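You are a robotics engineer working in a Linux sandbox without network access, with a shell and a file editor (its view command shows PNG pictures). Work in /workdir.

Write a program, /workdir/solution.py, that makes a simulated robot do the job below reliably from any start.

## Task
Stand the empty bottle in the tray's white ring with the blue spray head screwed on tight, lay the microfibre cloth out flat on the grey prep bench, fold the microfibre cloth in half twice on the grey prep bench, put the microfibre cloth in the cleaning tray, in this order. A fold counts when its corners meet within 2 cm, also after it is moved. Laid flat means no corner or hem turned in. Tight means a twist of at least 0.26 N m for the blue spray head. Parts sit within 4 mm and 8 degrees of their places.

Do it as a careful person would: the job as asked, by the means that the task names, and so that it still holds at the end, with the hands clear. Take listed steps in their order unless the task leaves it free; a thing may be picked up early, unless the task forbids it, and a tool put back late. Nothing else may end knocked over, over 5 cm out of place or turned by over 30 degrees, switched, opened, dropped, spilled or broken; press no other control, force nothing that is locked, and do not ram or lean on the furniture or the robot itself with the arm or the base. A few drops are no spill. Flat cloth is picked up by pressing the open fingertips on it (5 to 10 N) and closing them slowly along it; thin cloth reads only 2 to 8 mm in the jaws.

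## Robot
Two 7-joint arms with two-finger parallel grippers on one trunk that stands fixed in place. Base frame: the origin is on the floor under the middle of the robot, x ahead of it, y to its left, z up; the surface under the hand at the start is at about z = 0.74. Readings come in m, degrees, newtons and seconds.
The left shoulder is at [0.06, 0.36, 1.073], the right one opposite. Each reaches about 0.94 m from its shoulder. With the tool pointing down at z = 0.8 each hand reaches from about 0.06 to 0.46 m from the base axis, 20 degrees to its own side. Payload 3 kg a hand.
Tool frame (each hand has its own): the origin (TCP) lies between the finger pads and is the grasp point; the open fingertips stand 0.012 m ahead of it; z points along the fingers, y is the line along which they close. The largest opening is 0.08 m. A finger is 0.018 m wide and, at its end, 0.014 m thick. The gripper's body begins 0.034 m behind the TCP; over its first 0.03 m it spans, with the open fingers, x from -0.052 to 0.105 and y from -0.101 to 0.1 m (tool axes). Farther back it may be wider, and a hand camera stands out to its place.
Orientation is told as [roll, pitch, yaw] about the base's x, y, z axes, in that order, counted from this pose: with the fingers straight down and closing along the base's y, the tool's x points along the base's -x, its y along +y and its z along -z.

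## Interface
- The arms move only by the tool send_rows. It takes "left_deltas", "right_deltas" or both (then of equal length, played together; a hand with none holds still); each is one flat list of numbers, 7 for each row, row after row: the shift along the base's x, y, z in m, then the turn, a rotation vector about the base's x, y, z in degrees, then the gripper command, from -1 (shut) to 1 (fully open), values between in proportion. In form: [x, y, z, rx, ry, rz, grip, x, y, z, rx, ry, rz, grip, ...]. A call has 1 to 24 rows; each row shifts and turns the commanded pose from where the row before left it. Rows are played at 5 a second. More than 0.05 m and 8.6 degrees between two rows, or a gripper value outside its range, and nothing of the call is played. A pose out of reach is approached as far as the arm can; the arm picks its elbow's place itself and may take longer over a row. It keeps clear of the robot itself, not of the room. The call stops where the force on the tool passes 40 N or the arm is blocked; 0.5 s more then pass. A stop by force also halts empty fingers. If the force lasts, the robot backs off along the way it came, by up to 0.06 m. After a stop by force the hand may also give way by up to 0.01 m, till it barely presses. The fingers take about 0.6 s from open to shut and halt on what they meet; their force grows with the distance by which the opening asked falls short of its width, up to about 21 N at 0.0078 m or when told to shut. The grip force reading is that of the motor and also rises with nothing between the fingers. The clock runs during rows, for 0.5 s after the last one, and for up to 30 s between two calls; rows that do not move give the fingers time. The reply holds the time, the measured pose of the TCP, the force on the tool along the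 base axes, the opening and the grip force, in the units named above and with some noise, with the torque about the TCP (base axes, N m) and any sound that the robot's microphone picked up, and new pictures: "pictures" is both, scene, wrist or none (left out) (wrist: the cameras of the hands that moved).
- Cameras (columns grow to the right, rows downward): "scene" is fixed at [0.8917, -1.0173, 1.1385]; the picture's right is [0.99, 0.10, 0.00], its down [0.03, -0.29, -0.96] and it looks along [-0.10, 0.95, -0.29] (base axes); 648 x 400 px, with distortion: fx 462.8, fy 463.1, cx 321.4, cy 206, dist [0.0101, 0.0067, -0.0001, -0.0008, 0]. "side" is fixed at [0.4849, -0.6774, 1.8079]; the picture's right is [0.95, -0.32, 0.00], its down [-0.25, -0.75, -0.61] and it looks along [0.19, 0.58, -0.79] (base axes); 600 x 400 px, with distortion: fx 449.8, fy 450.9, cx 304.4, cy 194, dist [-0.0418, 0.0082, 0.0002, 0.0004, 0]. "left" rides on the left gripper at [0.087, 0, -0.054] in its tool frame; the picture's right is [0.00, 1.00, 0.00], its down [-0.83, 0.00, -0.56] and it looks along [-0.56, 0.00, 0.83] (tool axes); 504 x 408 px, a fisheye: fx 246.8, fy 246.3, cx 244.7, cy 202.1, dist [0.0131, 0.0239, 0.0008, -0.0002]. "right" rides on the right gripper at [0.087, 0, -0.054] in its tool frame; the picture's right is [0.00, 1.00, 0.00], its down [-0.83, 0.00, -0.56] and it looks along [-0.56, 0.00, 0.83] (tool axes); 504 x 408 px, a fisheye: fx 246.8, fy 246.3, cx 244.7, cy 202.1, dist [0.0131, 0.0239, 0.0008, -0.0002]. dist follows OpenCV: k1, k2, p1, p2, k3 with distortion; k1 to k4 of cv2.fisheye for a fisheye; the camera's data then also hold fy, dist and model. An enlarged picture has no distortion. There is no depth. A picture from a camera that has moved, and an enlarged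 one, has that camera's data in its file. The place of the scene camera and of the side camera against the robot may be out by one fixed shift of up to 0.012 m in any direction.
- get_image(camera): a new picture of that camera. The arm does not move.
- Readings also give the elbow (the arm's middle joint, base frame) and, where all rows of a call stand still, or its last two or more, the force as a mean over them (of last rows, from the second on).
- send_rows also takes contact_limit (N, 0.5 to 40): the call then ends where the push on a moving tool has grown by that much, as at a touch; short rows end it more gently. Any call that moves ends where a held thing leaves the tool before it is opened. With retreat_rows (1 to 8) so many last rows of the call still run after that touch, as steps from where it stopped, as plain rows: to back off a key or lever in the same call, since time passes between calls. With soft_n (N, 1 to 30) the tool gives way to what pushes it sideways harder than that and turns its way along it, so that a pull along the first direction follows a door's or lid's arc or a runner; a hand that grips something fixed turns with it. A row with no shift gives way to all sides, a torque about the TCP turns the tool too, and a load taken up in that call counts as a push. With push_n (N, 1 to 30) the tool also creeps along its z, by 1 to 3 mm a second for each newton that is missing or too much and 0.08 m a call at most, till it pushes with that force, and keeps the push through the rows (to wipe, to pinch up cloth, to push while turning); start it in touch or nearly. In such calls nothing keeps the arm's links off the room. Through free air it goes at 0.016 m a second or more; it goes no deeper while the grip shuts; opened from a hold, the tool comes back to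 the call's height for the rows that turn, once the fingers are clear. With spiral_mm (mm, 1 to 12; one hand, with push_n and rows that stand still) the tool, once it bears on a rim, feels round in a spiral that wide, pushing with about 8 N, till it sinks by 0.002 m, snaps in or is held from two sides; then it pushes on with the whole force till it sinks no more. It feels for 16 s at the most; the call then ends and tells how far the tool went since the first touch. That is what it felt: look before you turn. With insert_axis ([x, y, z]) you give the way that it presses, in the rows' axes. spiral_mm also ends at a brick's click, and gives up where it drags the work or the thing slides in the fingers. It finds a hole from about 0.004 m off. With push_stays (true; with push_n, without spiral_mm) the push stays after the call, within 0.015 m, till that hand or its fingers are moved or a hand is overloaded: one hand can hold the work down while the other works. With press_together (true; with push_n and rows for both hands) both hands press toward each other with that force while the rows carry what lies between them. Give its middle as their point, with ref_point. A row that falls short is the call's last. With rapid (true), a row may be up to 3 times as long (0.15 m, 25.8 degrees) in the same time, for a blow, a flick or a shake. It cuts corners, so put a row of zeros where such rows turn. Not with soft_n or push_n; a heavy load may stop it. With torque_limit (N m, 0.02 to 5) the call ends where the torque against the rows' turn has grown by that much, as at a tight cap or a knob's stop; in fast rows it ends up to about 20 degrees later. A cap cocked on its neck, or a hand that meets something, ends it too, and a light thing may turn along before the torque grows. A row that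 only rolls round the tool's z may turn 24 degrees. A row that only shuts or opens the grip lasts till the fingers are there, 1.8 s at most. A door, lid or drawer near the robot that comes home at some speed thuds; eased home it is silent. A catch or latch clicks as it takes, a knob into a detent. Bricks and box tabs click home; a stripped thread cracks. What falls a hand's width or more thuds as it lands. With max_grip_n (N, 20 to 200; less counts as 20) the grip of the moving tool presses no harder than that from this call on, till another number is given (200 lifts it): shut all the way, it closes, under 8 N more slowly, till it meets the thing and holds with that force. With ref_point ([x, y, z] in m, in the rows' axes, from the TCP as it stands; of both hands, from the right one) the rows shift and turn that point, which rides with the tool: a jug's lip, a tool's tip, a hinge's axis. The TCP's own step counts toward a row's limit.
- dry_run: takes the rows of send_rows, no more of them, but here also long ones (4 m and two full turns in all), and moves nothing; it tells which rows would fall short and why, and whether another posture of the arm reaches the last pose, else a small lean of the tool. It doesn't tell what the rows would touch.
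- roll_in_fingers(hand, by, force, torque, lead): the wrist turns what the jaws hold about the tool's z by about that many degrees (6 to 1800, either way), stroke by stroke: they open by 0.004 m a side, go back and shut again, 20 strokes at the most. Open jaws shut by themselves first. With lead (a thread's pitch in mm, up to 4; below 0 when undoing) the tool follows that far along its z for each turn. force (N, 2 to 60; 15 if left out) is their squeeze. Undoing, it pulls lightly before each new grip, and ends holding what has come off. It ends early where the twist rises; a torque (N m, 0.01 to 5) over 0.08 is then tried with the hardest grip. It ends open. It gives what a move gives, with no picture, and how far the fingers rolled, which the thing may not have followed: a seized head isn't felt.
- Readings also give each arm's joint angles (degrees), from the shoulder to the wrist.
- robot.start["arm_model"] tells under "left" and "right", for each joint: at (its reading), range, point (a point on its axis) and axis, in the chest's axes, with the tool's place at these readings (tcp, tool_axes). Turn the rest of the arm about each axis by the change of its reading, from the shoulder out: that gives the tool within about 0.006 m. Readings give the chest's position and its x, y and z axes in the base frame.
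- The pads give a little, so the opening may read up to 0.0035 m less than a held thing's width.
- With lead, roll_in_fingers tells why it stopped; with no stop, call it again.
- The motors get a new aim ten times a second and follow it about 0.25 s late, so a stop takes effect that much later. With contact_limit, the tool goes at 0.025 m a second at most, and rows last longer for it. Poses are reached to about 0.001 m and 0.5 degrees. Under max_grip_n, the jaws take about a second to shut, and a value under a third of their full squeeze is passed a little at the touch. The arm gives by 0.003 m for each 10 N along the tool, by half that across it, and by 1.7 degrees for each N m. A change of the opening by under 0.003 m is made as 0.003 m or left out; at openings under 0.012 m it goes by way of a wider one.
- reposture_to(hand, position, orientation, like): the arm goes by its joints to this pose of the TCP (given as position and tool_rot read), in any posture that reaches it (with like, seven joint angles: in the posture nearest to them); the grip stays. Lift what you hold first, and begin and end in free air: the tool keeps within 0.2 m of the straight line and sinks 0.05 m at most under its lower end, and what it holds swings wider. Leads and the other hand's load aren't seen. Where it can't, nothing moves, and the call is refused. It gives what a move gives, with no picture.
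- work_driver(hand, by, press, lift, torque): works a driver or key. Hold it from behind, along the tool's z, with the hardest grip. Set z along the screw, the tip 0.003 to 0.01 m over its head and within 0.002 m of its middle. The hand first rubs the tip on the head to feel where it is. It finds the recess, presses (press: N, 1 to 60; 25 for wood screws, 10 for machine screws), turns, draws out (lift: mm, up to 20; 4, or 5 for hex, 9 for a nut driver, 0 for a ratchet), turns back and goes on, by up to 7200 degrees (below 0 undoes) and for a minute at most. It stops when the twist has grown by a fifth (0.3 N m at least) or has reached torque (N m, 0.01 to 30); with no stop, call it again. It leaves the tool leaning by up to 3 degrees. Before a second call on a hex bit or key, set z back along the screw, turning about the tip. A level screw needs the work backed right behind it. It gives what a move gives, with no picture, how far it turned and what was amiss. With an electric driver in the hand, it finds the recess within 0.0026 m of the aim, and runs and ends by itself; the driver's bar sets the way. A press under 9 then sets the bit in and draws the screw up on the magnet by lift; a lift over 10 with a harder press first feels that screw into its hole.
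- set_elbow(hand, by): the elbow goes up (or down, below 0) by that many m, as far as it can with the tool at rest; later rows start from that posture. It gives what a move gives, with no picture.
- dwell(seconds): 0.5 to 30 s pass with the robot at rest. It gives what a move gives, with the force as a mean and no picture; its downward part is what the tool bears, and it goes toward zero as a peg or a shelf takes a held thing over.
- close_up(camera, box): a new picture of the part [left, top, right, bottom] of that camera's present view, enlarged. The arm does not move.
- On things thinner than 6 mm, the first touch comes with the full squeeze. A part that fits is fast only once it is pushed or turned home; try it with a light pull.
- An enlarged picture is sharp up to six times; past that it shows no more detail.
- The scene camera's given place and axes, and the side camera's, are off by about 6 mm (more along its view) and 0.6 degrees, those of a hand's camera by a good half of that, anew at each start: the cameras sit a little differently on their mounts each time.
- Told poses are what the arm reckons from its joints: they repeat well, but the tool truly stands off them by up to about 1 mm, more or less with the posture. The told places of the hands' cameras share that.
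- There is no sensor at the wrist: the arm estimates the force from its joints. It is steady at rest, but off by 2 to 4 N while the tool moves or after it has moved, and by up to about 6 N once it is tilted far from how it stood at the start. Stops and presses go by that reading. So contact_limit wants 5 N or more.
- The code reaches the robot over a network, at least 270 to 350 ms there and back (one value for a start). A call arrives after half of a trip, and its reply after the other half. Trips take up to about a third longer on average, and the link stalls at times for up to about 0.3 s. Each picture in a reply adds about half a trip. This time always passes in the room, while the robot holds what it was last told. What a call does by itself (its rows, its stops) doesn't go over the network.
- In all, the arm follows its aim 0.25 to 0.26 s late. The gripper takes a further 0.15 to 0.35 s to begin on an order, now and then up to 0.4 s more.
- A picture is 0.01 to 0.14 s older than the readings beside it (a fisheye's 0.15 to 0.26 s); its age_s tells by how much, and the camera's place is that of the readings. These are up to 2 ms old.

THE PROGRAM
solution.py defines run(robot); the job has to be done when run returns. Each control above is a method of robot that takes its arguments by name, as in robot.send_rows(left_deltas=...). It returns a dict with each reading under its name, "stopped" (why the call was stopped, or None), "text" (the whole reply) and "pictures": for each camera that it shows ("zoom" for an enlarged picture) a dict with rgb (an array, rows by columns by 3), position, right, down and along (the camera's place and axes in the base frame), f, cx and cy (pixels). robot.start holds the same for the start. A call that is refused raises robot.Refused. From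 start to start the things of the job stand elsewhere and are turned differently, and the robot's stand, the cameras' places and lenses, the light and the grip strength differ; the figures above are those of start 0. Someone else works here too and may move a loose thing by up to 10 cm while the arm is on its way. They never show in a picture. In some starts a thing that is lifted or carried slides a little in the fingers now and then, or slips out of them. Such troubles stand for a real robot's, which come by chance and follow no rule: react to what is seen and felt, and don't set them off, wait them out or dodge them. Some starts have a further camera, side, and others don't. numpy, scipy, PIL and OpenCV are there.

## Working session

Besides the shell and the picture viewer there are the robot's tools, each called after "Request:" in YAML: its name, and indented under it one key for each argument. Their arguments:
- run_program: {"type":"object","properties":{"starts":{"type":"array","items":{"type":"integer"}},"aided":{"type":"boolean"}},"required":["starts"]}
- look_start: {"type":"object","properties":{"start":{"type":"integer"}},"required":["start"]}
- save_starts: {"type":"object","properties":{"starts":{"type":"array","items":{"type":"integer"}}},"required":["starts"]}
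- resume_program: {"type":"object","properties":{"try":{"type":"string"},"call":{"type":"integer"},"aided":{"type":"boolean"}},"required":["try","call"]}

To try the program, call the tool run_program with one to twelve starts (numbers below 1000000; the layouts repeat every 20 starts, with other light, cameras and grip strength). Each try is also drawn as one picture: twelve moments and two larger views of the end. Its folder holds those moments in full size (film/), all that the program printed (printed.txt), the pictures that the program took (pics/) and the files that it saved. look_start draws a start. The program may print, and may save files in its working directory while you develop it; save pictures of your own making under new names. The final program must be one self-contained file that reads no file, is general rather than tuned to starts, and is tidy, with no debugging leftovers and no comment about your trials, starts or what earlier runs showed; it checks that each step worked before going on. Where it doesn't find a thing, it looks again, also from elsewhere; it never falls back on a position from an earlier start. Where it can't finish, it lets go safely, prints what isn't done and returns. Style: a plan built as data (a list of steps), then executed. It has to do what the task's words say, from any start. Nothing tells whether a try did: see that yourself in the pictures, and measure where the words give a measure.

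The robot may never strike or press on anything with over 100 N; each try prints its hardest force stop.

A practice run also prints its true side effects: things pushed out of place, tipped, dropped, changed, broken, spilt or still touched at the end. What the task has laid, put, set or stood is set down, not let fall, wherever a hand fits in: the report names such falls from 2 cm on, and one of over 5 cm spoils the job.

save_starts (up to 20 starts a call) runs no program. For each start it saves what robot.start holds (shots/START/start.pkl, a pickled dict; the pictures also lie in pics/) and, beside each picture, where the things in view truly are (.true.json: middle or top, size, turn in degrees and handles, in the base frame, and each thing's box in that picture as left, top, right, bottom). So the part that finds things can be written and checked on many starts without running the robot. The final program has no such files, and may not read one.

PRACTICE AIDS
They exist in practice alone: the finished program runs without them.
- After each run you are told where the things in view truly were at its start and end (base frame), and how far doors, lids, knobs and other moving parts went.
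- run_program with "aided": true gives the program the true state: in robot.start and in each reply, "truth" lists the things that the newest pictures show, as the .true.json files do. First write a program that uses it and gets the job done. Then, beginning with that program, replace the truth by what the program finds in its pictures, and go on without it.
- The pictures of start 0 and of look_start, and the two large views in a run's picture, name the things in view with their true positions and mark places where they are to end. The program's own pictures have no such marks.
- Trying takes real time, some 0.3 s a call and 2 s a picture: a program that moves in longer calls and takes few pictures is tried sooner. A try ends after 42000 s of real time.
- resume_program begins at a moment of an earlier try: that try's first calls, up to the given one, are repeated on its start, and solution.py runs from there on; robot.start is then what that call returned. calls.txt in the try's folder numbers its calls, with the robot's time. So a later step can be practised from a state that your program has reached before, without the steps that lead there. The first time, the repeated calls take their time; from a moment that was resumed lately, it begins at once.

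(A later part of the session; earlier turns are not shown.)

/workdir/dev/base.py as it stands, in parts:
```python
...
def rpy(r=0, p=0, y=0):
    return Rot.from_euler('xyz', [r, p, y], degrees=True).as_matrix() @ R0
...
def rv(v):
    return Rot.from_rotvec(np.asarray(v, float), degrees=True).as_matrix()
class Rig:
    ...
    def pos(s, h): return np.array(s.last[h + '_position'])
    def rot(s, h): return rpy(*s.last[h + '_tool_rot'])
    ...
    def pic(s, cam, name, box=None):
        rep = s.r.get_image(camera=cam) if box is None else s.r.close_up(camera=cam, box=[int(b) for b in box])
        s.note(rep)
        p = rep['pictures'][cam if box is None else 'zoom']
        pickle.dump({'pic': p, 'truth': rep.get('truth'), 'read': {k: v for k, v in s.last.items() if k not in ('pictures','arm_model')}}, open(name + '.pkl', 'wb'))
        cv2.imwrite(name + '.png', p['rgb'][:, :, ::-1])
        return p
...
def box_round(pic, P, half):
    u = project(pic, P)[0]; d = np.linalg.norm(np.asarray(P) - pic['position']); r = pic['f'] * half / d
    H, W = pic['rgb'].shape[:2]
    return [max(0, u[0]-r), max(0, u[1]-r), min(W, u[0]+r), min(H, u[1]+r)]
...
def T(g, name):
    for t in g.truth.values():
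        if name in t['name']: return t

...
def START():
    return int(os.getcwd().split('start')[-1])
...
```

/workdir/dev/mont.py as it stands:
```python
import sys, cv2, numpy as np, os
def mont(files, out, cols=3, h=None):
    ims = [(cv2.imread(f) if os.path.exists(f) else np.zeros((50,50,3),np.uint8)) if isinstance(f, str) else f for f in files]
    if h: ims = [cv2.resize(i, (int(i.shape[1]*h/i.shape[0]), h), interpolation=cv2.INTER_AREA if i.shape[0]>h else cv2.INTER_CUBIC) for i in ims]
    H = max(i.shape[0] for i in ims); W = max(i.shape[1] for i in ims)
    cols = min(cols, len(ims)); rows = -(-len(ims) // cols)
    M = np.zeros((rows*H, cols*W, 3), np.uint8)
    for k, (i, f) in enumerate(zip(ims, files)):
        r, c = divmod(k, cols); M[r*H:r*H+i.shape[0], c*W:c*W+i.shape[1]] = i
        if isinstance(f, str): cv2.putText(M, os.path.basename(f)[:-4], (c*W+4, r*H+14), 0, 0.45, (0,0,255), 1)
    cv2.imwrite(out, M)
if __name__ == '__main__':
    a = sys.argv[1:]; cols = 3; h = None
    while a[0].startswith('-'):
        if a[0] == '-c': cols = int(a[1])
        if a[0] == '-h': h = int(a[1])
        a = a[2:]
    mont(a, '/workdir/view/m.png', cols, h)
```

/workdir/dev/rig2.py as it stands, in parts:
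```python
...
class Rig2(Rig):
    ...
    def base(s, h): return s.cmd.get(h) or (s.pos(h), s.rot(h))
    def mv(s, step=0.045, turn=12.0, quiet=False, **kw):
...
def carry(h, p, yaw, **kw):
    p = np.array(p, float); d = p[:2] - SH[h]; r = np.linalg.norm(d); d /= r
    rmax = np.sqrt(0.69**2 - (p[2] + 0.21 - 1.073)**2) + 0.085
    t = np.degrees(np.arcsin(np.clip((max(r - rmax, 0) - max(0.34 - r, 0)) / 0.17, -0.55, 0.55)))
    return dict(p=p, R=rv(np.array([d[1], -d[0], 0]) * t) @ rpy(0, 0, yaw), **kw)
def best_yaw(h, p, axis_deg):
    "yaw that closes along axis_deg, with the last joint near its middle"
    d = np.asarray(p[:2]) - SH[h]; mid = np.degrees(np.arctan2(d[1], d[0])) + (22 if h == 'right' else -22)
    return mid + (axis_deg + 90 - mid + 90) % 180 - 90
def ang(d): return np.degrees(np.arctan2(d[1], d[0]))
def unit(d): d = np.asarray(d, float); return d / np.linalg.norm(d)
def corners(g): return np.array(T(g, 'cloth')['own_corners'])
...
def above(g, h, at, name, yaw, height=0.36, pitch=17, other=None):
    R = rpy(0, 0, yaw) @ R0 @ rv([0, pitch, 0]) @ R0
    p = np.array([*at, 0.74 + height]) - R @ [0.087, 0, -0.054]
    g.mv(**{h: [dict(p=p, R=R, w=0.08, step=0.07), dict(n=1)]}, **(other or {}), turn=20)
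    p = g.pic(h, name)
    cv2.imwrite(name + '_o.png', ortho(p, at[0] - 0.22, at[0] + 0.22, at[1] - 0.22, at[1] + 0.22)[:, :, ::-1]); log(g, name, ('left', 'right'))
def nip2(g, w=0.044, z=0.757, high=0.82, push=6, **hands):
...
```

```bash
cd /workdir; cat >> dev/rig2.py <<'E'
import json, glob
def layout(g, S):
    for f in glob.glob(f'/workdir/shots/{S % 20}/**/*.true.json', recursive=True):
        d = json.load(open(f))
        for t in (d if isinstance(d, list) else d.get('things', [])): g.truth.setdefault(t['name'], t)
    bx, by, _ = T(g,'bench')['top']; xs, ys, _ = T(g, 'spray head')['centre']
    return bx - 0.395, by, xs, ys - 0.006
def show(g, k):
    c = corners(g); L = g.last
    print(k, 't%.0f' % L['time'], *['%s(%d %d %d) w%.1f' % (h[0], *(g.pos(h) * 1000 - [0, 0, 740]), L[h + '_width'] * 1000) for h in ('left', 'right') if L[h + '_width'] < 0.02], ' '.join('(%d %d %d)' % (p[0]*1000, p[1]*1000, p[2]*1000-740) for p in c), T(g, 'cloth')['lies_open'], T(g, 'cloth')['top_z'])
def side(g, name, at):
    g.pic('scene', name, box_round(g.scene, [*at], 0.2))
E
cat > solution.py <<'E'
import sys, os, time
sys.path.insert(0, '/workdir/dev')
from rig2 import *
LR = ('left', 'right')
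def run(robot):
    try: go(robot)
    except Stop as e: print('STOP', str(e)[:150])
def go(robot):
    g = Rig2(robot); S = START(); x0, by, xs, ys = layout(g, S); g.scene = pickle.load(open(f'/workdir/shots/{S%20}/start.pkl', 'rb'))['pictures']['scene']
    c = corners(g)[:, :2]; o = np.argsort(c[:, 0]); a, b = o[:2], o[2:]; a = c[a[np.argsort(-c[a, 1])]]; b = c[b[np.argsort(-c[b, 1])]]
    m = (a + b) / 2; e = unit(m[0] - m[1]); n = np.array([e[1], -e[0]]); show(g, 'flat')
    nip2(g, w=0.05, high=0.86, left=(m[0] - e * 0.016, n), right=(m[1] + e * 0.016, n)); show(g, 'take')
    def both(x, z, y, d, yaws=(-90, 90), **kw): return carry('left', [x, y + d/2, z], yaws[0], **kw), carry('right', [x, y - d/2, z], yaws[1], **kw)
    def two(*ws, **kw): g.mv(left=[w[0] for w in ws], right=[w[1] for w in ws], **kw)
    def wait(n): return {'n': n}, {'n': n}
    D = np.linalg.norm(m[0] - m[1]) - 0.032; xm, yc = m.mean(0); xa = max(x0 + 0.04, 0.36)
    two(both(xm, 0.80, yc, D), both(xm, 0.93, yc, D), both(xa - 0.01, 0.93, yc, D), wait(2), step=0.04); side(g, 'hang1', [xa, yc, 0.85]); show(g, 'hang')
    two(both(xa + 0.05, 0.87, yc, D), both(xa + 0.13, 0.79, yc, D), both(xa + 0.17, 0.765, yc, D), wait(1), step=0.03); side(g, 'down1', [xa + 0.08, yc, 0.78]); show(g, 'down')
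    g.mv(**{h: [dict(w=0.03, n=3), dict(p=g.pos(h) + [0.004, 0, 0.03]), dict(p=g.pos(h) + [0, 0, 0.12])] for h in LR})
    above(g, 'left', [xa + 0.1, yc], 'fold1', yaw=-90, height=0.28, other=dict(right=carry('right', [0.42, -0.3, 1.02], 90, step=0.07))); show(g, 'fold1')
    c = corners(g)[:, :2]; o = np.argsort(c[:, 1]); lo, hi = c[o[:2]].mean(0), c[o[2:]].mean(0); e = unit(hi - lo); n = np.array([e[1], -e[0]])
    s = (lo + hi) / 2 + n * 0.075
    nip2(g, w=0.06, z=0.76, left=(s, e)); show(g, 'take2'); R = g.rot('left')
    def at(d, z): return dict(p=[*(s + e * d), z])
    g.mv(left=[at(0, 0.80), at(0, 0.89), at(-0.10, 0.89), dict(n=2)], step=0.035); side(g, 'hang2', [*s, 0.82]); show(g, 'hang2')
    g.mv(left=[at(-0.04, 0.835), at(0.01, 0.79), at(0.05, 0.77), dict(n=1)], step=0.03); show(g, 'down2')
    g.mv(left=[dict(w=0.04, n=3), dict(p=g.pos('left') + [0, 0, 0.03]), dict(p=g.pos('left') + [0, 0, 0.12])])
    above(g, 'left', s, 'fold2', yaw=-45, height=0.24); side(g, 'fold2s', [*s, 0.76]); show(g, 'fold2')
E
```

```text
(no output)
```

Request:
resume_program:
  try: "012_start44"
  call: 32
  aided: true

```text
start 44: the program ran to its end; ended at 142 s after 18 calls; force stops 0; side effects: none; picture: runs/013_start44/film.png
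truly, at the start (base frame, m): empty spray bottle middle [0.633, 0.014, 0.822], turned -91.0 degrees; blue spray head middle [0.632, -0.105, 0.844], turned -104.0 degrees; microfibre cloth middle [0.429, -0.193, 0.761], its own corners [[0.386, -0.087, 0.747], [0.407, -0.23, 0.742], [0.387, -0.179, 0.804], [0.508, -0.093, 0.742]], 30% lying open; grey prep bench top [0.665, 0.15, 0.74], turned -90.0 degrees; kit tray top [0.443, 0.46, 0.744], turned -90.0 degrees; new spray trigger middle [0.637, -0.086, 0.902], turned to -0.0 degrees (shut 0.0, open 22.0); steel stand middle [0.631, -0.111, 0.816], turned -104.0 degrees
truly, at the end (base frame, m): empty spray bottle middle [0.695, 0.505, 0.822], turned -80.0 degrees; blue spray head middle [0.632, -0.105, 0.844], turned -104.0 degrees; microfibre cloth middle [0.449, 0.187, 0.751], its own corners [[0.345, 0.14, 0.749], [0.352, 0.116, 0.742], [0.381, 0.136, 0.742], [0.408, 0.141, 0.742]], 30% lying open; grey prep bench top [0.665, 0.15, 0.74], turned -90.0 degrees; kit tray top [0.443, 0.46, 0.744], turned -90.0 degrees; new spray trigger middle [0.637, -0.086, 0.902], turned to -0.0 degrees (shut 0.0, open 22.0); steel stand middle [0.631, -0.111, 0.816], turned -104.0 degrees; cleaning tray middle [0.475, 0.46, 0.753], turned -90.0 degrees
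truly, parts that move: new spray trigger turns from 0 (shut) to 22 (open) degrees: -0 at the start, -0 to -0 on the way, -0 at the end
flat t93 (359 33 6) (692 37 2) (694 287 13) (365 287 7) 0.98 0.754
take t110 l(529 270 15) w3.7 r(526 51 14) w3.7 (378 37 6) (674 34 3) (680 289 11) (391 290 7) 0.89 0.759
hang t113 l(349 271 186) w3.7 r(349 49 187) w3.7 (320 40 24) (340 28 25) (351 281 9) (335 293 35) 0.11 0.927
down t116 l(529 271 22) w3.7 r(529 49 22) w3.7 (376 40 9) (436 30 2) (389 283 2) (392 291 21) 0.47 0.766
fold1 t122 (376 40 6) (436 30 2) (388 283 2) (391 290 21) 0.5 0.765
take2 t130 l(473 165 17) w8.1 (378 61 11) (434 46 2) (374 264 4) (398 275 11) 0.4 0.784
hang2 t133 l(478 65 148) w6.8 (397 -5 53) (385 48 27) (390 82 26) (414 93 26) 0.12 0.898
down2 t136 l(469 215 29) w6.8 (347 143 12) (352 118 2) (381 135 2) (409 141 2) 0.27 0.793
fold2 t141 (345 140 9) (352 116 2) (381 136 2) (408 141 2) 0.3 0.779
```

```bash
cd /workdir; python3 dev/mont.py -c 4 -h 380 runs/013_start44/{hang1,down1,fold1_o,hang2,fold2s,fold2_o}.png
```

```text
(no output)
```

View /workdir/view/m.png

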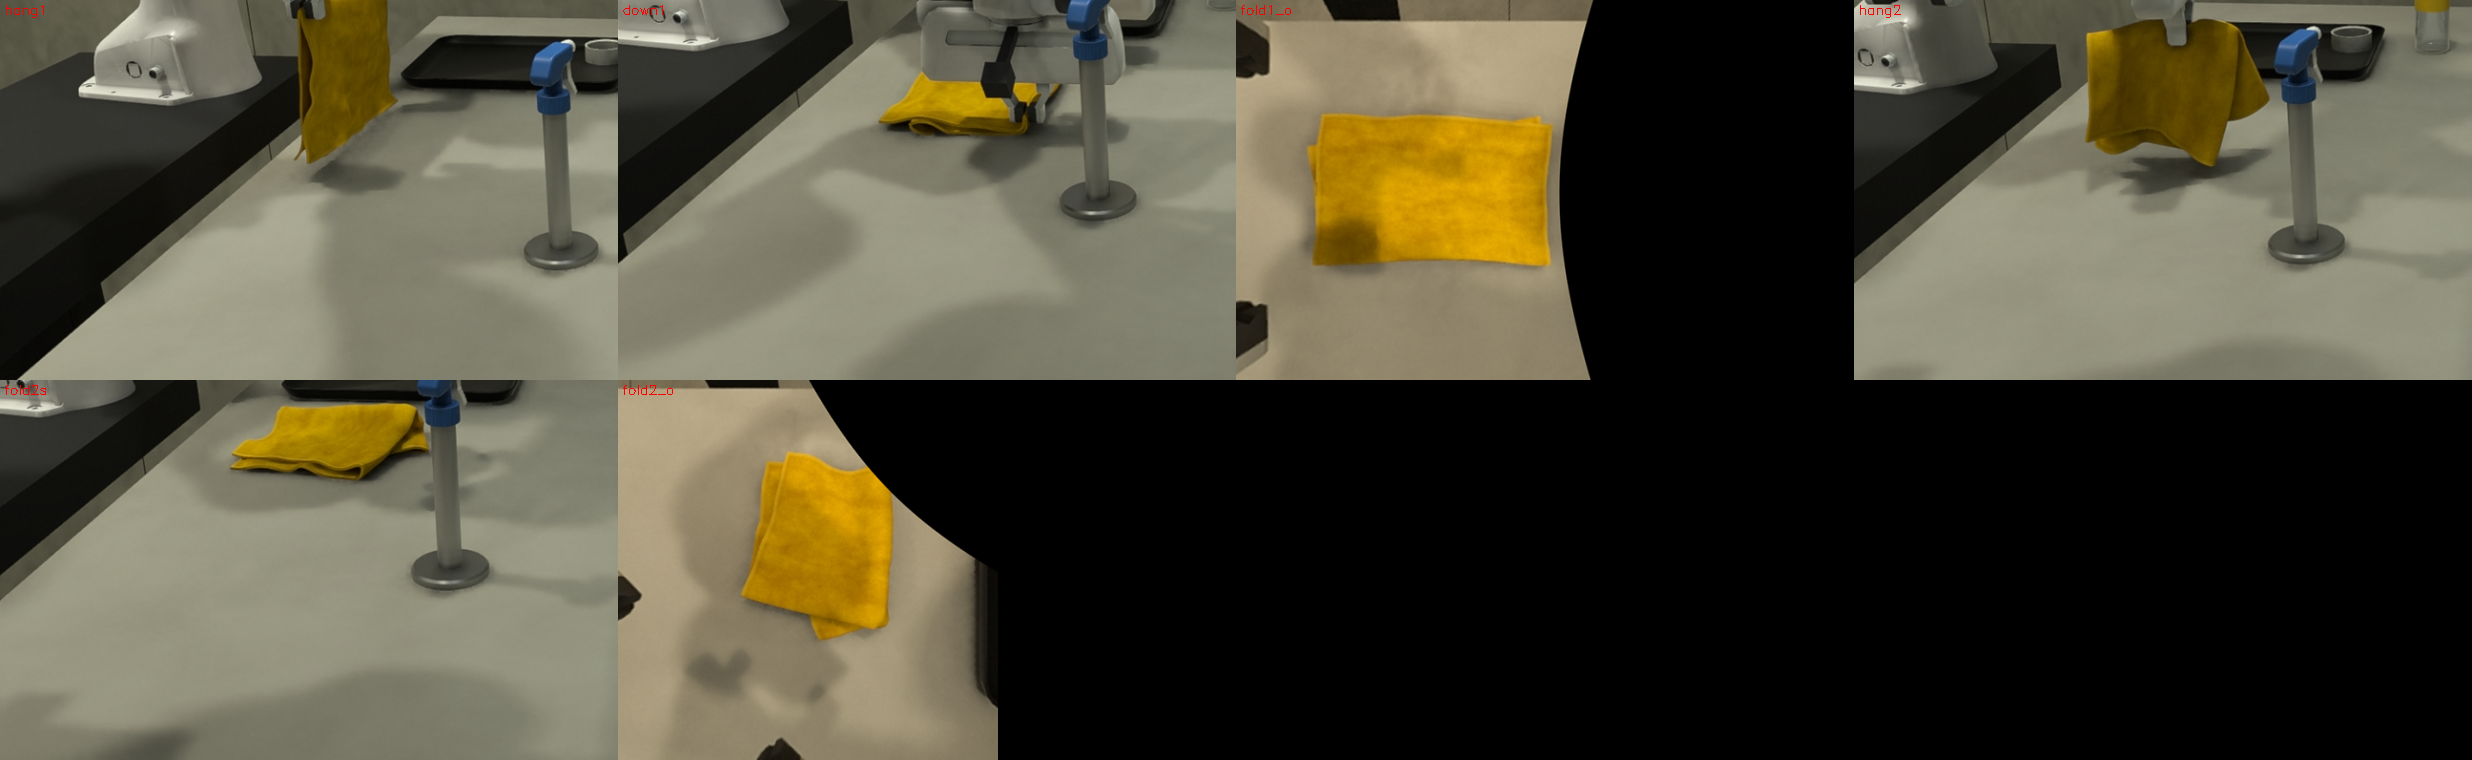

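```bash
cd /workdir; echo 0 > dev/counter; cat >> dev/rig2.py <<'E'
def variant():
    v = int(open('/workdir/dev/counter').read()); open('/workdir/dev/counter', 'w').write(str(v + 1)); return v
E
cat > solution.py <<'E'
import sys, os, time
sys.path.insert(0, '/workdir/dev')
from rig2 import *
LR = ('left', 'right')
VARS = [dict(side=0.045, ins=0.008, w=0.04, ins2=0.034, w2=0.056),
        dict(side=0.014, ins=0.034, w=0.05, ins2=0.028, w2=0.05),
        dict(side=0.04, ins=0.032, w=0.05, ins2=0.02, w2=0.07),
        dict(side=0.012, ins=0.005, w=0.034, ins2=0.04, w2=0.06)]
def run(robot):
    try: go(robot)
    except Stop as e: print('STOP', str(e)[:150])
def go(robot):
    g = Rig2(robot); S = START(); x0, by, xs, ys = layout(g, S); g.scene = pickle.load(open(f'/workdir/shots/{S%20}/start.pkl', 'rb'))['pictures']['scene']
    P = VARS[variant() % len(VARS)]; print(P)
    c = corners(g)[:, :2]; o = np.argsort(c[:, 0]); ia, ib = o[:2], o[2:]; ia = ia[np.argsort(-c[ia, 1])]; ib = ib[np.argsort(-c[ib, 1])]; a, b = c[ia], c[ib]
    e = unit(a[0] - a[1]); n = np.array([e[1], -e[0]]); L = 0.333
    nip2(g, w=P['w'], high=0.84, left=(a[0] + n * P['ins'] - e * P['side'], n), right=(a[1] + n * P['ins'] + e * P['side'], n)); show(g, 'take')
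    b = corners(g)[ib, :2]; path = {}
    for h, far, sg in zip(LR, b, (1, -1)):
        s = g.pos(h)[:2]; d0 = (far - s) @ n; t = far - n * (L - d0 + 0.004) - sg * e * P['side']; H = (d0 - 0.165) * 0.85 + 0.01
        path[h] = [dict(p=[*(s + (t - s) * f), 0.757 + hh]) for f, hh in ((0.08, 0.035), (0.3, H * 0.8), (0.5, H), (0.7, H * 0.8), (0.92, 0.035), (1, 0.01))] + [dict(n=1)]
    g.mv(**path, step=0.035); show(g, 'down')
    g.mv(**{h: [dict(w=0.04, n=3), dict(p=g.pos(h) + [0, 0, 0.03]), dict(p=g.pos(h) + [0, 0, 0.12])] for h in LR})
    mid = (a.mean(0) + 3 * b.mean(0)) / 4
    above(g, 'left', mid, 'fold1', yaw=-90, height=0.28, other=dict(right=carry('right', [0.42, -0.3, 1.02], 90, step=0.07))); show(g, 'fold1'); side(g, 'fold1s', [*mid, 0.76])
    c = corners(g)[:, :2]; o = np.argsort(c[:, 1]); lo, hi = c[o[:2]].mean(0), c[o[2:]].mean(0); e = unit(hi - lo); n = np.array([e[1], -e[0]]); W = 0.254; off = 0.07
    s = hi - n * off - e * P['ins2']
    nip2(g, w=P['w2'], z=0.759, left=(s, e)); show(g, 'take2'); lo = corners(g)[o[:2], :2].mean(0); s = g.pos('left')[:2]; d0 = (s - lo) @ e
    t = lo - n * off + e * (W - d0 + 0.002); H = (d0 - 0.127) * 0.85 + 0.015
    g.mv(left=[dict(p=[*(s + (t - s) * f), 0.759 + hh]) for f, hh in ((0.08, 0.03), (0.3, H * 0.85), (0.5, H), (0.7, H * 0.85), (0.92, 0.04), (1, 0.016))] + [dict(n=1)], step=0.03); show(g, 'down2')
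    g.mv(left=[dict(w=0.045, n=3), dict(p=g.pos('left') + [0, 0, 0.03]), dict(p=g.pos('left') + [0, 0, 0.12])])
    mid = lo - n * 0.08 + e * 0.06
    above(g, 'left', mid, 'fold2', yaw=-45, height=0.24); side(g, 'fold2s', [*mid, 0.76]); show(g, 'fold2')
    s = corners(g)[:, :2].mean(0) - n * 0.08 + e * (0.120 - 0.015)
    nip2(g, w=0.06, z=0.762, left=(s, e)); show(g, 'pick')
    t = np.array([x0 + 0.16, by + 0.365])
    g.mv(left=[dict(p=[*(s + e * 0.01), 0.775]), dict(p=[t[0], by + 0.15, 0.785]), dict(p=[t[0], by + 0.18, 0.797]), dict(p=[t[0], t[1] - 0.05, 0.797]), dict(p=[*t, 0.772]), dict(n=1)], step=0.03); show(g, 'tray down')
    g.mv(left=[dict(w=0.04, n=3), dict(p=g.pos('left') + [0, 0, 0.03]), dict(p=g.pos('left') + [0, 0, 0.12])])
    above(g, 'left', [x0 + 0.17, by + 0.31], 'tray', yaw=-45, height=0.28); show(g, 'tray')
E
```

```text
(no output)
```

Request:
resume_program:
  try: "012_start44"
  call: 32
  aided: true

```text
start 44: the program ran to its end; ended at 150 s after 20 calls; force stops 0; side effects: none; picture: runs/014_start44/film.png
truly, at the start (base frame, m): empty spray bottle middle [0.633, 0.014, 0.822], turned -91.0 degrees; blue spray head middle [0.632, -0.105, 0.844], turned -104.0 degrees; microfibre cloth middle [0.429, -0.193, 0.761], its own corners [[0.386, -0.087, 0.747], [0.407, -0.23, 0.742], [0.387, -0.179, 0.804], [0.508, -0.093, 0.742]], 30% lying open; grey prep bench top [0.665, 0.15, 0.74], turned -90.0 degrees; kit tray top [0.443, 0.46, 0.744], turned -90.0 degrees; new spray trigger middle [0.637, -0.086, 0.902], turned to -0.0 degrees (shut 0.0, open 22.0); steel stand middle [0.631, -0.111, 0.816], turned -104.0 degrees
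truly, at the end (base frame, m): empty spray bottle middle [0.695, 0.505, 0.822], turned -80.0 degrees; blue spray head middle [0.632, -0.105, 0.844], turned -104.0 degrees; microfibre cloth middle [0.603, 0.147, 0.749], its own corners [[0.677, 0.094, 0.747], [0.684, 0.087, 0.742], [0.684, 0.089, 0.75], [0.661, 0.062, 0.742]], 29% lying open; grey prep bench top [0.665, 0.15, 0.74], turned -90.0 degrees; kit tray top [0.443, 0.46, 0.744], turned -90.0 degrees; cleaning tray middle [0.475, 0.46, 0.753], turned -90.0 degrees; new spray trigger middle [0.637, -0.086, 0.902], turned to -0.0 degrees (shut 0.0, open 22.0); steel stand middle [0.631, -0.111, 0.816], turned -104.0 degrees
truly, parts that move: new spray trigger turns from 0 (shut) to 22 (open) degrees: -0 at the start, -0 to -0 on the way, -0 at the end
{'side': 0.045, 'ins': 0.008, 'w': 0.04, 'ins2': 0.034, 'w2': 0.056}
take t109 l(373 241 14) w8.8 r(367 78 14) w6.4 (355 40 21) (680 34 3) (682 288 12) (355 274 11) 0.98 0.761
down t113 l(650 244 26) w3.3 r(657 78 24) w2.2 (663 39 24) (680 33 4) (695 284 12) (638 276 11) 0.52 0.767
fold1 t118 (672 38 8) (679 33 2) (694 286 13) (687 286 13) 0.52 0.761
take2 t127 l(618 256 17) w6.6 (674 59 8) (682 53 2) (686 292 8) (680 286 10) 0.46 0.772
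down2 t130 l(611 118 34) w6.6 (674 59 8) (682 53 2) (687 139 24) (676 140 21) 0.26 0.789
fold2 t134 (675 63 8) (683 57 2) (688 119 26) (681 119 25) 0.26 0.811
pick t141 l(608 198 21) w0.0 (677 91 7) (684 84 2) (684 87 11) (661 60 2) 0.29 0.787
tray down t145 l(429 516 29) w0.0 (677 94 7) (684 87 2) (684 89 10) (661 62 2) 0.29 0.785
tray t149 (677 94 7) (684 87 2) (684 89 10) (661 62 2) 0.29 0.785
```

Request:
resume_program:
  try: "012_start44"
  call: 32
  aided: true

```text
start 44: the program ran to its end; ended at 146 s after 20 calls; force stops 0; side effects: none; picture: runs/015_start44/film.png
truly, at the start (base frame, m): empty spray bottle middle [0.633, 0.014, 0.822], turned -91.0 degrees; blue spray head middle [0.632, -0.105, 0.844], turned -104.0 degrees; microfibre cloth middle [0.429, -0.193, 0.761], its own corners [[0.386, -0.087, 0.747], [0.407, -0.23, 0.742], [0.387, -0.179, 0.804], [0.508, -0.093, 0.742]], 30% lying open; grey prep bench top [0.665, 0.15, 0.74], turned -90.0 degrees; kit tray top [0.443, 0.46, 0.744], turned -90.0 degrees; new spray trigger middle [0.637, -0.086, 0.902], turned to -0.0 degrees (shut 0.0, open 22.0); steel stand middle [0.631, -0.111, 0.816], turned -104.0 degrees
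truly, at the end (base frame, m): empty spray bottle middle [0.695, 0.505, 0.822], turned -80.0 degrees; blue spray head middle [0.632, -0.105, 0.844], turned -104.0 degrees; microfibre cloth middle [0.6, 0.143, 0.751], its own corners [[0.684, 0.087, 0.745], [0.681, 0.082, 0.742], [0.678, 0.141, 0.76], [0.676, 0.15, 0.76]], 25% lying open; grey prep bench top [0.665, 0.15, 0.74], turned -90.0 degrees; kit tray top [0.443, 0.46, 0.744], turned -90.0 degrees; cleaning tray middle [0.475, 0.46, 0.753], turned -90.0 degrees; new spray trigger middle [0.637, -0.086, 0.902], turned to -0.0 degrees (shut 0.0, open 22.0); steel stand middle [0.631, -0.111, 0.816], turned -104.0 degrees
truly, parts that move: new spray trigger turns from 0 (shut) to 22 (open) degrees: -0 at the start, -0 to -0 on the way, -0 at the end
{'side': 0.014, 'ins': 0.034, 'w': 0.05, 'ins2': 0.028, 'w2': 0.05}
take t106 l(399 271 14) w9.5 r(393 46 14) w9.7 (380 33 1) (674 32 3) (678 287 11) (385 287 1) 0.92 0.763
down t110 l(618 274 25) w9.2 r(617 46 24) w9.7 (602 33 7) (674 32 3) (681 286 12) (604 290 8) 0.52 0.768
fold1 t115 (676 35 9) (674 31 2) (682 286 11) (677 290 8) 0.52 0.761
take2 t122 l(608 262 17) w4.0 (678 54 10) (676 49 2) (672 283 9) (661 295 20) 0.47 0.776
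down2 t125 l(606 98 32) w4.0 (681 56 8) (679 51 2) (669 118 25) (661 129 22) 0.26 0.783
fold2 t129 (682 56 6) (679 51 2) (675 113 20) (672 125 19) 0.26 0.787
pick t137 l(599 190 20) w0.0 (684 85 5) (681 80 2) (679 139 21) (676 148 20) 0.25 0.784
tray down t141 l(429 516 29) w0.0 (684 87 5) (681 82 2) (678 141 20) (676 150 20) 0.25 0.783
tray t145 (684 87 5) (681 82 2) (678 141 20) (676 150 20) 0.25 0.783
```

Request:
resume_program:
  try: "012_start44"
  call: 32
  aided: true

```text
start 44: the program ran to its end; ended at 127 s after 9 calls; force stops 0; side effects: kit cloth is still touched; picture: runs/016_start44/film.png
truly, at the start (base frame, m): empty spray bottle middle [0.633, 0.014, 0.822], turned -91.0 degrees; blue spray head middle [0.632, -0.105, 0.844], turned -104.0 degrees; microfibre cloth middle [0.429, -0.193, 0.761], its own corners [[0.386, -0.087, 0.747], [0.407, -0.23, 0.742], [0.387, -0.179, 0.804], [0.508, -0.093, 0.742]], 30% lying open; grey prep bench top [0.665, 0.15, 0.74], turned -90.0 degrees; kit tray top [0.443, 0.46, 0.744], turned -90.0 degrees; new spray trigger middle [0.637, -0.086, 0.902], turned to -0.0 degrees (shut 0.0, open 22.0); steel stand middle [0.631, -0.111, 0.816], turned -104.0 degrees
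truly, at the end (base frame, m): empty spray bottle middle [0.695, 0.505, 0.822], turned -80.0 degrees; blue spray head middle [0.632, -0.105, 0.844], turned -104.0 degrees; microfibre cloth middle [0.597, 0.184, 0.746], its own corners [[0.677, 0.063, 0.749], [0.675, 0.057, 0.742], [0.677, 0.308, 0.752], [0.656, 0.306, 0.746]], 50% lying open; grey prep bench top [0.665, 0.15, 0.74], turned -90.0 degrees; kit tray top [0.443, 0.46, 0.744], turned -90.0 degrees; cleaning tray middle [0.475, 0.46, 0.753], turned -90.0 degrees; new spray trigger middle [0.637, -0.086, 0.902], turned to -0.0 degrees (shut 0.0, open 22.0); steel stand middle [0.631, -0.111, 0.816], turned -104.0 degrees
truly, parts that move: new spray trigger turns from 0 (shut) to 22 (open) degrees: -0 at the start, -0 to -0 on the way, -0 at the end
{'side': 0.04, 'ins': 0.032, 'w': 0.05, 'ins2': 0.02, 'w2': 0.07}
take t109 l(397 245 14) w7.5 r(392 72 14) w8.8 (376 36 2) (673 32 3) (676 287 12) (377 284 5) 0.89 0.763
down t113 l(615 249 25) w7.0 r(617 73 24) w8.6 (604 37 10) (674 32 3) (678 286 13) (590 284 15) 0.51 0.775
fold1 t119 (676 37 9) (673 31 2) (680 286 11) (672 290 6) 0.51 0.761
STOP ['stopped in row 6 (left hand): the held thing left the tool; the comman']
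```

Request:
resume_program:
  try: "012_start44"
  call: 32
  aided: true

```text
start 44: the program ran to its end; ended at 141 s after 20 calls; force stops 0; side effects: none; picture: runs/017_start44/film.png
truly, at the start (base frame, m): empty spray bottle middle [0.633, 0.014, 0.822], turned -91.0 degrees; blue spray head middle [0.632, -0.105, 0.844], turned -104.0 degrees; microfibre cloth middle [0.429, -0.193, 0.761], its own corners [[0.386, -0.087, 0.747], [0.407, -0.23, 0.742], [0.387, -0.179, 0.804], [0.508, -0.093, 0.742]], 30% lying open; grey prep bench top [0.665, 0.15, 0.74], turned -90.0 degrees; kit tray top [0.443, 0.46, 0.744], turned -90.0 degrees; new spray trigger middle [0.637, -0.086, 0.902], turned to -0.0 degrees (shut 0.0, open 22.0); steel stand middle [0.631, -0.111, 0.816], turned -104.0 degrees
truly, at the end (base frame, m): empty spray bottle middle [0.695, 0.505, 0.822], turned -80.0 degrees; blue spray head middle [0.632, -0.105, 0.844], turned -104.0 degrees; microfibre cloth middle [0.435, 0.477, 0.754], its own corners [[0.52, 0.438, 0.752], [0.523, 0.421, 0.746], [0.532, 0.458, 0.751], [0.511, 0.409, 0.752]], 28% lying open; grey prep bench top [0.665, 0.15, 0.74], turned -90.0 degrees; kit tray top [0.443, 0.46, 0.744], turned -90.0 degrees; cleaning tray middle [0.475, 0.46, 0.753], turned -90.0 degrees; new spray trigger middle [0.637, -0.086, 0.902], turned to -0.0 degrees (shut 0.0, open 22.0); steel stand middle [0.631, -0.111, 0.816], turned -104.0 degrees
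truly, parts that move: new spray trigger turns from 0 (shut) to 22 (open) degrees: -0 at the start, -0 to -0 on the way, -0 at the end
{'side': 0.012, 'ins': 0.005, 'w': 0.034, 'ins2': 0.04, 'w2': 0.06}
take t100 l(370 274 14) w1.5 r(364 45 17) w2.2 (365 35 7) (685 38 3) (681 293 12) (370 280 11) 0.97 0.753
down t104 l(654 282 25) w1.5 r(668 49 24) w2.2 (668 39 14) (689 38 2) (684 292 12) (655 288 21) 0.51 0.763
fold1 t109 (683 41 10) (689 39 2) (684 293 12) (673 295 13) 0.51 0.762
take2 t117 l(610 253 17) w7.0 (685 64 9) (690 61 2) (676 293 9) (666 289 8) 0.45 0.771
down2 t120 l(614 122 34) w6.4 (684 65 9) (690 62 2) (688 150 24) (675 151 20) 0.26 0.798
fold2 t124 (686 69 7) (691 65 2) (691 68 9) (672 36 2) 0.29 0.783
pick t132 l(601 161 22) w8.4 (686 88 9) (692 84 2) (691 88 11) (672 55 2) 0.25 0.776
tray down t137 l(429 515 30) w7.0 (520 441 12) (523 424 6) (529 459 12) (511 412 12) 0.26 0.784
tray t141 (520 438 12) (523 421 6) (532 458 11) (511 409 12) 0.28 0.783
```

```bash
cd /workdir; python3 dev/mont.py -c 6 -h 270 runs/01{4,5,7}_start44/{fold1_o,fold1s,fold2_o,fold2s}.png runs/017_start44/tray_o.png; python3 - <<'E'
import cv2,sys
sys.path.insert(0,'/workdir/dev')
from mont import mont
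L=[]
for r in ('014','015','017'):
    d=f'/workdir/runs/{r}_start44/'
    for n in ('fold1_o','fold1s','fold2_o','fold2s'):
        i=cv2.imread(d+n+'.png'); H,W=i.shape[:2]
        i=i[70:370,70:370] if n.endswith('_o') else i[H//4:H*3//4,W//6:W*5//6]
        L.append(cv2.resize(i,(int(i.shape[1]*260/i.shape[0]),260),interpolation=cv2.INTER_CUBIC))
mont(L,'/workdir/view/m.png',4)
E
```

```text
(no output)
```

View /workdir/view/m.png

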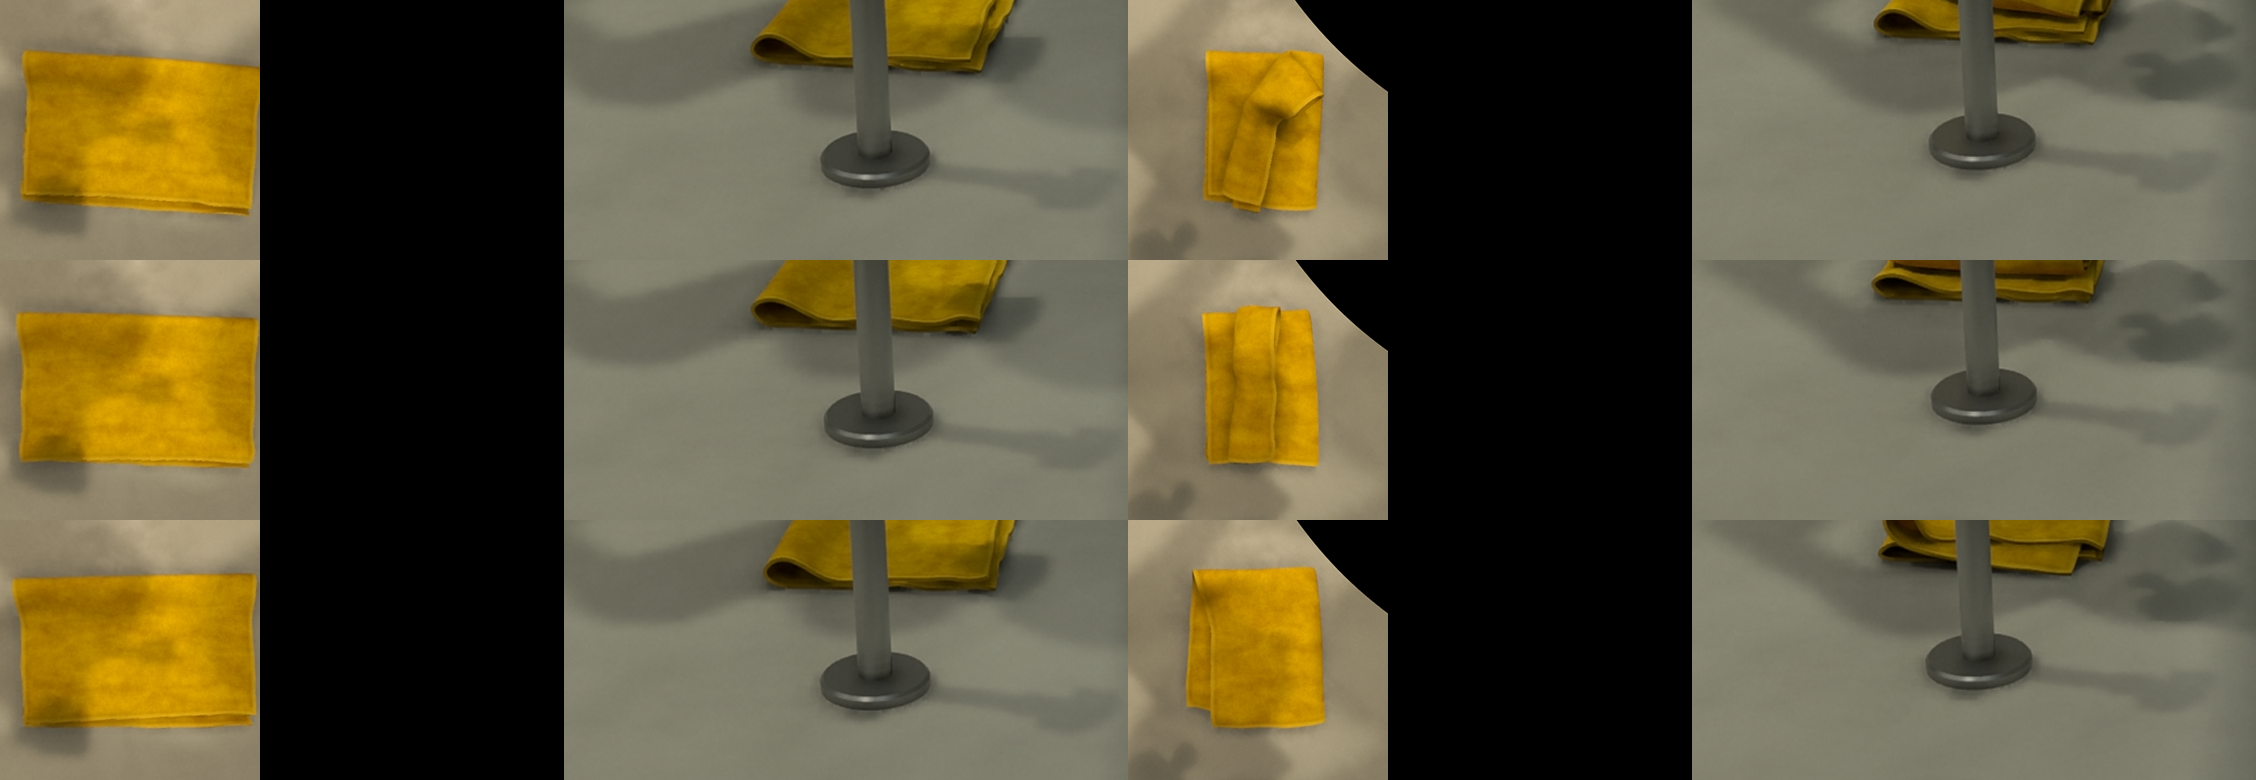

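```bash
cd /workdir; cut -c1-60 runs/015_start44/calls.txt | sed -n 31,42p; cat >> dev/rig2.py <<'E'
def nip3(g, h, q, out, w, tilt=0, z=0.759, high=0.82, push=6, sink=0.0, n=5):
    "outer finger (toward out) lower by tilt"
    R = rv(np.array([-out[1], out[0], 0]) * tilt) @ rpy(0, 0, best_yaw(h, q, ang(out)))
    q = np.asarray(q) + np.asarray(out) * 0.012 * np.sin(np.radians(tilt))
    g.mv(**{h: [dict(p=[*q, high], R=R, w=w), dict(p=[*q, z + 0.012], step=0.03), dict(p=[*q, z]), dict(n=1)]}, step=0.06)
    p = g.base(h)[0]
    g.mv(**{h: [dict(n=2), dict(p=p - [0, 0, sink], w=0, n=n, ramp=True), dict(n=2)]}, push_n=push)
E
cat > solution.py <<'E'
import sys, os, time
sys.path.insert(0, '/workdir/dev')
from rig2 import *
LR = ('left', 'right')
def run(robot):
    try: go(robot)
    except Stop as e: print('STOP', str(e)[:150])
def go(robot):
    g = Rig2(robot); S = START(); x0, by, xs, ys = layout(g, S); g.scene = pickle.load(open(f'/workdir/shots/{S%20}/start.pkl', 'rb'))['pictures']['scene']
    for k, (tilt, ins, w, off, push, sink) in enumerate([(5, .015, .05, .07, 6, .002), (5, .015, .05, .04, 6, .002), (8, .012, .044, .07, 6, .003), (0, .015, .05, .07, 10, 0), (3, .015, .05, .07, 10, .001), (5, .02, .06, .07, 8, .002), (0, .015, .05, .07, 6, 0), (5, .015, .05, .07, 6, 0)]):
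        c = corners(g)[:, :2]; o = np.argsort(c[:, 1]); lo, hi = c[o[:2]].mean(0), c[o[2:]].mean(0); e = unit(hi - lo); n = np.array([e[1], -e[0]])
        if k % 2: lo, hi, e = hi, lo, -e
        print((tilt, ins, w, off, push, sink))
        nip3(g, 'left', hi - n * off - e * ins, e, w, tilt, push=push, sink=sink); show(g, ' take'); p = g.pos('left')
        g.mv(left=[dict(p=p + [*(-e * 0.02), 0.065], n=3), dict(n=1)], quiet=True); show(g, ' up'); g.pic('left', 'up%d' % k)
        g.mv(left=[dict(p=p + [*(-e * 0.02), 0.008], n=3), dict(w=0.05, n=3), dict(p=p + [*(-e * 0.02), 0.06], n=2)], quiet=True)
    show(g, 'end')
E
```

```text
31 92.4 s send_rows
32 92.7 s get_image
33 95.9 s send_rows
34 105.9 s send_rows
35 109.5 s send_rows
36 112.1 s send_rows
37 114.7 s send_rows
38 115.0 s get_image
39 115.5 s close_up
40 119.0 s send_rows
41 122.0 s send_rows
42 125.2 s send_rows
```

Request:
resume_program:
  try: "015_start44"
  call: 38
  aided: true

```text
start 44: the program ran to its end; ended at 228 s after 40 calls; force stops 0; side effects: none; picture: runs/018_start44/film.png
truly, at the start (base frame, m): empty spray bottle middle [0.633, 0.014, 0.822], turned -91.0 degrees; blue spray head middle [0.632, -0.105, 0.844], turned -104.0 degrees; microfibre cloth middle [0.429, -0.193, 0.761], its own corners [[0.386, -0.087, 0.747], [0.407, -0.23, 0.742], [0.387, -0.179, 0.804], [0.508, -0.093, 0.742]], 30% lying open; grey prep bench top [0.665, 0.15, 0.74], turned -90.0 degrees; kit tray top [0.443, 0.46, 0.744], turned -90.0 degrees; new spray trigger middle [0.637, -0.086, 0.902], turned to -0.0 degrees (shut 0.0, open 22.0); steel stand middle [0.631, -0.111, 0.816], turned -104.0 degrees
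truly, at the end (base frame, m): empty spray bottle middle [0.695, 0.505, 0.822], turned -80.0 degrees; blue spray head middle [0.632, -0.105, 0.844], turned -104.0 degrees; microfibre cloth middle [0.612, 0.131, 0.745], its own corners [[0.689, 0.006, 0.747], [0.696, 0.003, 0.742], [0.692, 0.258, 0.744], [0.683, 0.264, 0.743]], 50% lying open; grey prep bench top [0.665, 0.15, 0.74], turned -90.0 degrees; kit tray top [0.443, 0.46, 0.744], turned -90.0 degrees; new spray trigger middle [0.637, -0.086, 0.902], turned to -0.0 degrees (shut 0.0, open 22.0); steel stand middle [0.631, -0.111, 0.816], turned -104.0 degrees; rim block box middle [0.685, -0.19, 0.5], turned -90.0 degrees; cleaning tray middle [0.475, 0.46, 0.753], turned -90.0 degrees; descaler box middle [0.805, -0.19, 0.503], turned -90.0 degrees
truly, parts that move: new spray trigger turns from 0 (shut) to 22 (open) degrees: -0 at the start, -0 to -0 on the way, -0 at the end
(5, 0.015, 0.05, 0.07, 6, 0.002)
 take t123 l(609 274 16) w4.4 (677 47 9) (675 42 2) (673 297 6) (665 300 5) 0.49 0.762
 up t124 l(608 254 78) w4.2 (677 48 9) (676 42 2) (670 278 66) (661 285 67) 0.45 0.823
(5, 0.015, 0.05, 0.04, 6, 0.002)
 take t139 l(634 43 15) w11.0 (668 22 17) (662 20 2) (682 263 3) (679 269 4) 0.49 0.765
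 up t141 l(634 64 78) w10.8 (670 45 80) (664 43 63) (682 264 4) (679 269 4) 0.44 0.824
(8, 0.012, 0.044, 0.07, 6, 0.003)
 take t159 l(611 256 15) w8.4 (678 24 6) (679 18 2) (677 275 4) (671 281 16) 0.48 0.769
 up t161 l(609 237 78) w4.6 (679 26 6) (680 20 2) (665 266 49) (655 270 57) 0.45 0.822
(0, 0.015, 0.05, 0.07, 10, 0)
 take t172 l(608 29 16) w8.6 (669 1 17) (671 -4 2) (678 248 4) (673 255 3) 0.48 0.766
 up t173 l(606 50 77) w7.7 (668 25 82) (665 16 61) (678 246 4) (673 253 3) 0.44 0.828
(3, 0.015, 0.05, 0.07, 10, 0.001)
 take t183 l(602 245 16) w6.8 (669 25 10) (681 20 2) (663 276 5) (656 279 5) 0.48 0.766
 up t184 l(601 227 77) w4.6 (675 32 10) (685 27 2) (657 259 63) (651 260 64) 0.42 0.826
(5, 0.02, 0.06, 0.07, 8, 0.002)
 take t195 l(609 37 15) w12.1 (671 7 28) (674 -2 2) (682 251 3) (681 256 5) 0.47 0.772
 up t197 l(607 57 77) w11.0 (670 29 82) (670 19 60) (682 252 3) (680 257 4) 0.43 0.831
(0, 0.015, 0.05, 0.07, 6, 0)
 take t211 l(610 238 17) w3.5 (687 27 7) (694 23 2) (680 279 6) (658 277 5) 0.49 0.766
 up t213 l(609 218 80) w3.3 (687 27 7) (694 23 2) (686 278 6) (666 246 64) 0.48 0.829
(5, 0.015, 0.05, 0.07, 6, 0)
 take t223 l(620 38 16) w10.3 (682 14 24) (684 7 2) (693 260 4) (683 266 3) 0.47 0.769
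 up t225 l(618 58 78) w9.5 (681 34 85) (679 26 60) (693 260 4) (683 266 3) 0.44 0.831
end t228 (689 6 7) (696 3 2) (692 258 4) (683 264 3) 0.5 0.761
```

```bash
cd /workdir; echo 0 > dev/counter; cat > solution.py <<'E'
import sys, os, time
sys.path.insert(0, '/workdir/dev')
from rig2 import *
LR = ('left', 'right')
VARS = [dict(off=0.07, ins=0.015, w=0.05, flip=0, pins=0.015, pw=0.06),
        dict(off=0.045, ins=0.012, w=0.044, flip=0, pins=0.012, pw=0.05),
        dict(off=0.06, ins=0.015, w=0.05, flip=1, pins=0.015, pw=0.06),
        dict(off=0.045, ins=0.012, w=0.044, flip=1, pins=0.02, pw=0.07)]
def run(robot):
    try: go(robot)
    except Stop as e: print('STOP', str(e)[:150])
def go(robot):
    g = Rig2(robot); S = START(); x0, by, xs, ys = layout(g, S); g.scene = pickle.load(open(f'/workdir/shots/{S%20}/start.pkl', 'rb'))['pictures']['scene']
    P = VARS[variant() % len(VARS)]; print(P); off = P['off']; W = 0.254
    c = corners(g)[:, :2]; o = np.argsort(c[:, 1]); lo, hi = c[o[:2]].mean(0), c[o[2:]].mean(0); e = unit(hi - lo); n = np.array([e[1], -e[0]])
    if P['flip']: lo, hi, e, o = hi, lo, -e, o[::-1]
    nip3(g, 'left', hi - n * off - e * P['ins'], e, P['w'], 5, push=8, sink=0.002); show(g, 'take2'); lo = corners(g)[o[:2], :2].mean(0); s = g.pos('left')[:2]; d0 = (s - lo) @ e
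    t = lo - n * off + e * (W - d0 + 0.002); H = (d0 - 0.127) * 0.85 + 0.015; R = rpy(0, 0, best_yaw('left', s, ang(e)))
    g.mv(left=[dict(p=[*(s + (t - s) * f), 0.759 + hh], R=R) for f, hh in ((0.08, 0.03), (0.3, H * 0.85), (0.5, H), (0.7, H * 0.85), (0.92, 0.04), (1, 0.016))] + [dict(n=1)], step=0.03); show(g, 'down2'); g.pic('left', 'down2')
    g.mv(left=[dict(w=0.045, n=3), dict(p=g.pos('left') + [0, 0, 0.03]), dict(p=g.pos('left') + [0, 0, 0.12])])
    mid = lo - n * 0.08 + e * 0.06
    above(g, 'left', mid, 'fold2', yaw=-45, height=0.24); side(g, 'fold2s', [*mid, 0.76]); show(g, 'fold2')
    s = corners(g)[:, :2].mean(0) - n * 0.08 + e * (0.120 - P['pins'])
    nip3(g, 'left', s, e, P['pw'], 5, z=0.762, push=8, sink=0.002); show(g, 'pick')
    if P['flip']:
        g.mv(left=[dict(p=[*(s + e * 0.01), 0.775], R=R), dict(p=[*(s + e * 0.05), 0.795]), dict(p=[*(s + e * 0.1), 0.772]), dict(n=1)], step=0.03); mid = s + e * 0.05
    else:
        t = np.array([x0 + 0.16, by + 0.365]); mid = [x0 + 0.17, by + 0.31]
        g.mv(left=[dict(p=[*(s + e * 0.01), 0.775], R=R), dict(p=[t[0], by + 0.15, 0.785]), dict(p=[t[0], by + 0.18, 0.797]), dict(p=[t[0], t[1] - 0.05, 0.797]), dict(p=[*t, 0.772]), dict(n=1)], step=0.03)
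    show(g, 'tray down')
    g.mv(left=[dict(w=0.04, n=3), dict(p=g.pos('left') + [0, 0, 0.03]), dict(p=g.pos('left') + [0, 0, 0.12])])
    above(g, 'left', mid, 'tray', yaw=-45, height=0.28); show(g, 'tray')
E
```

```text
(no output)
```

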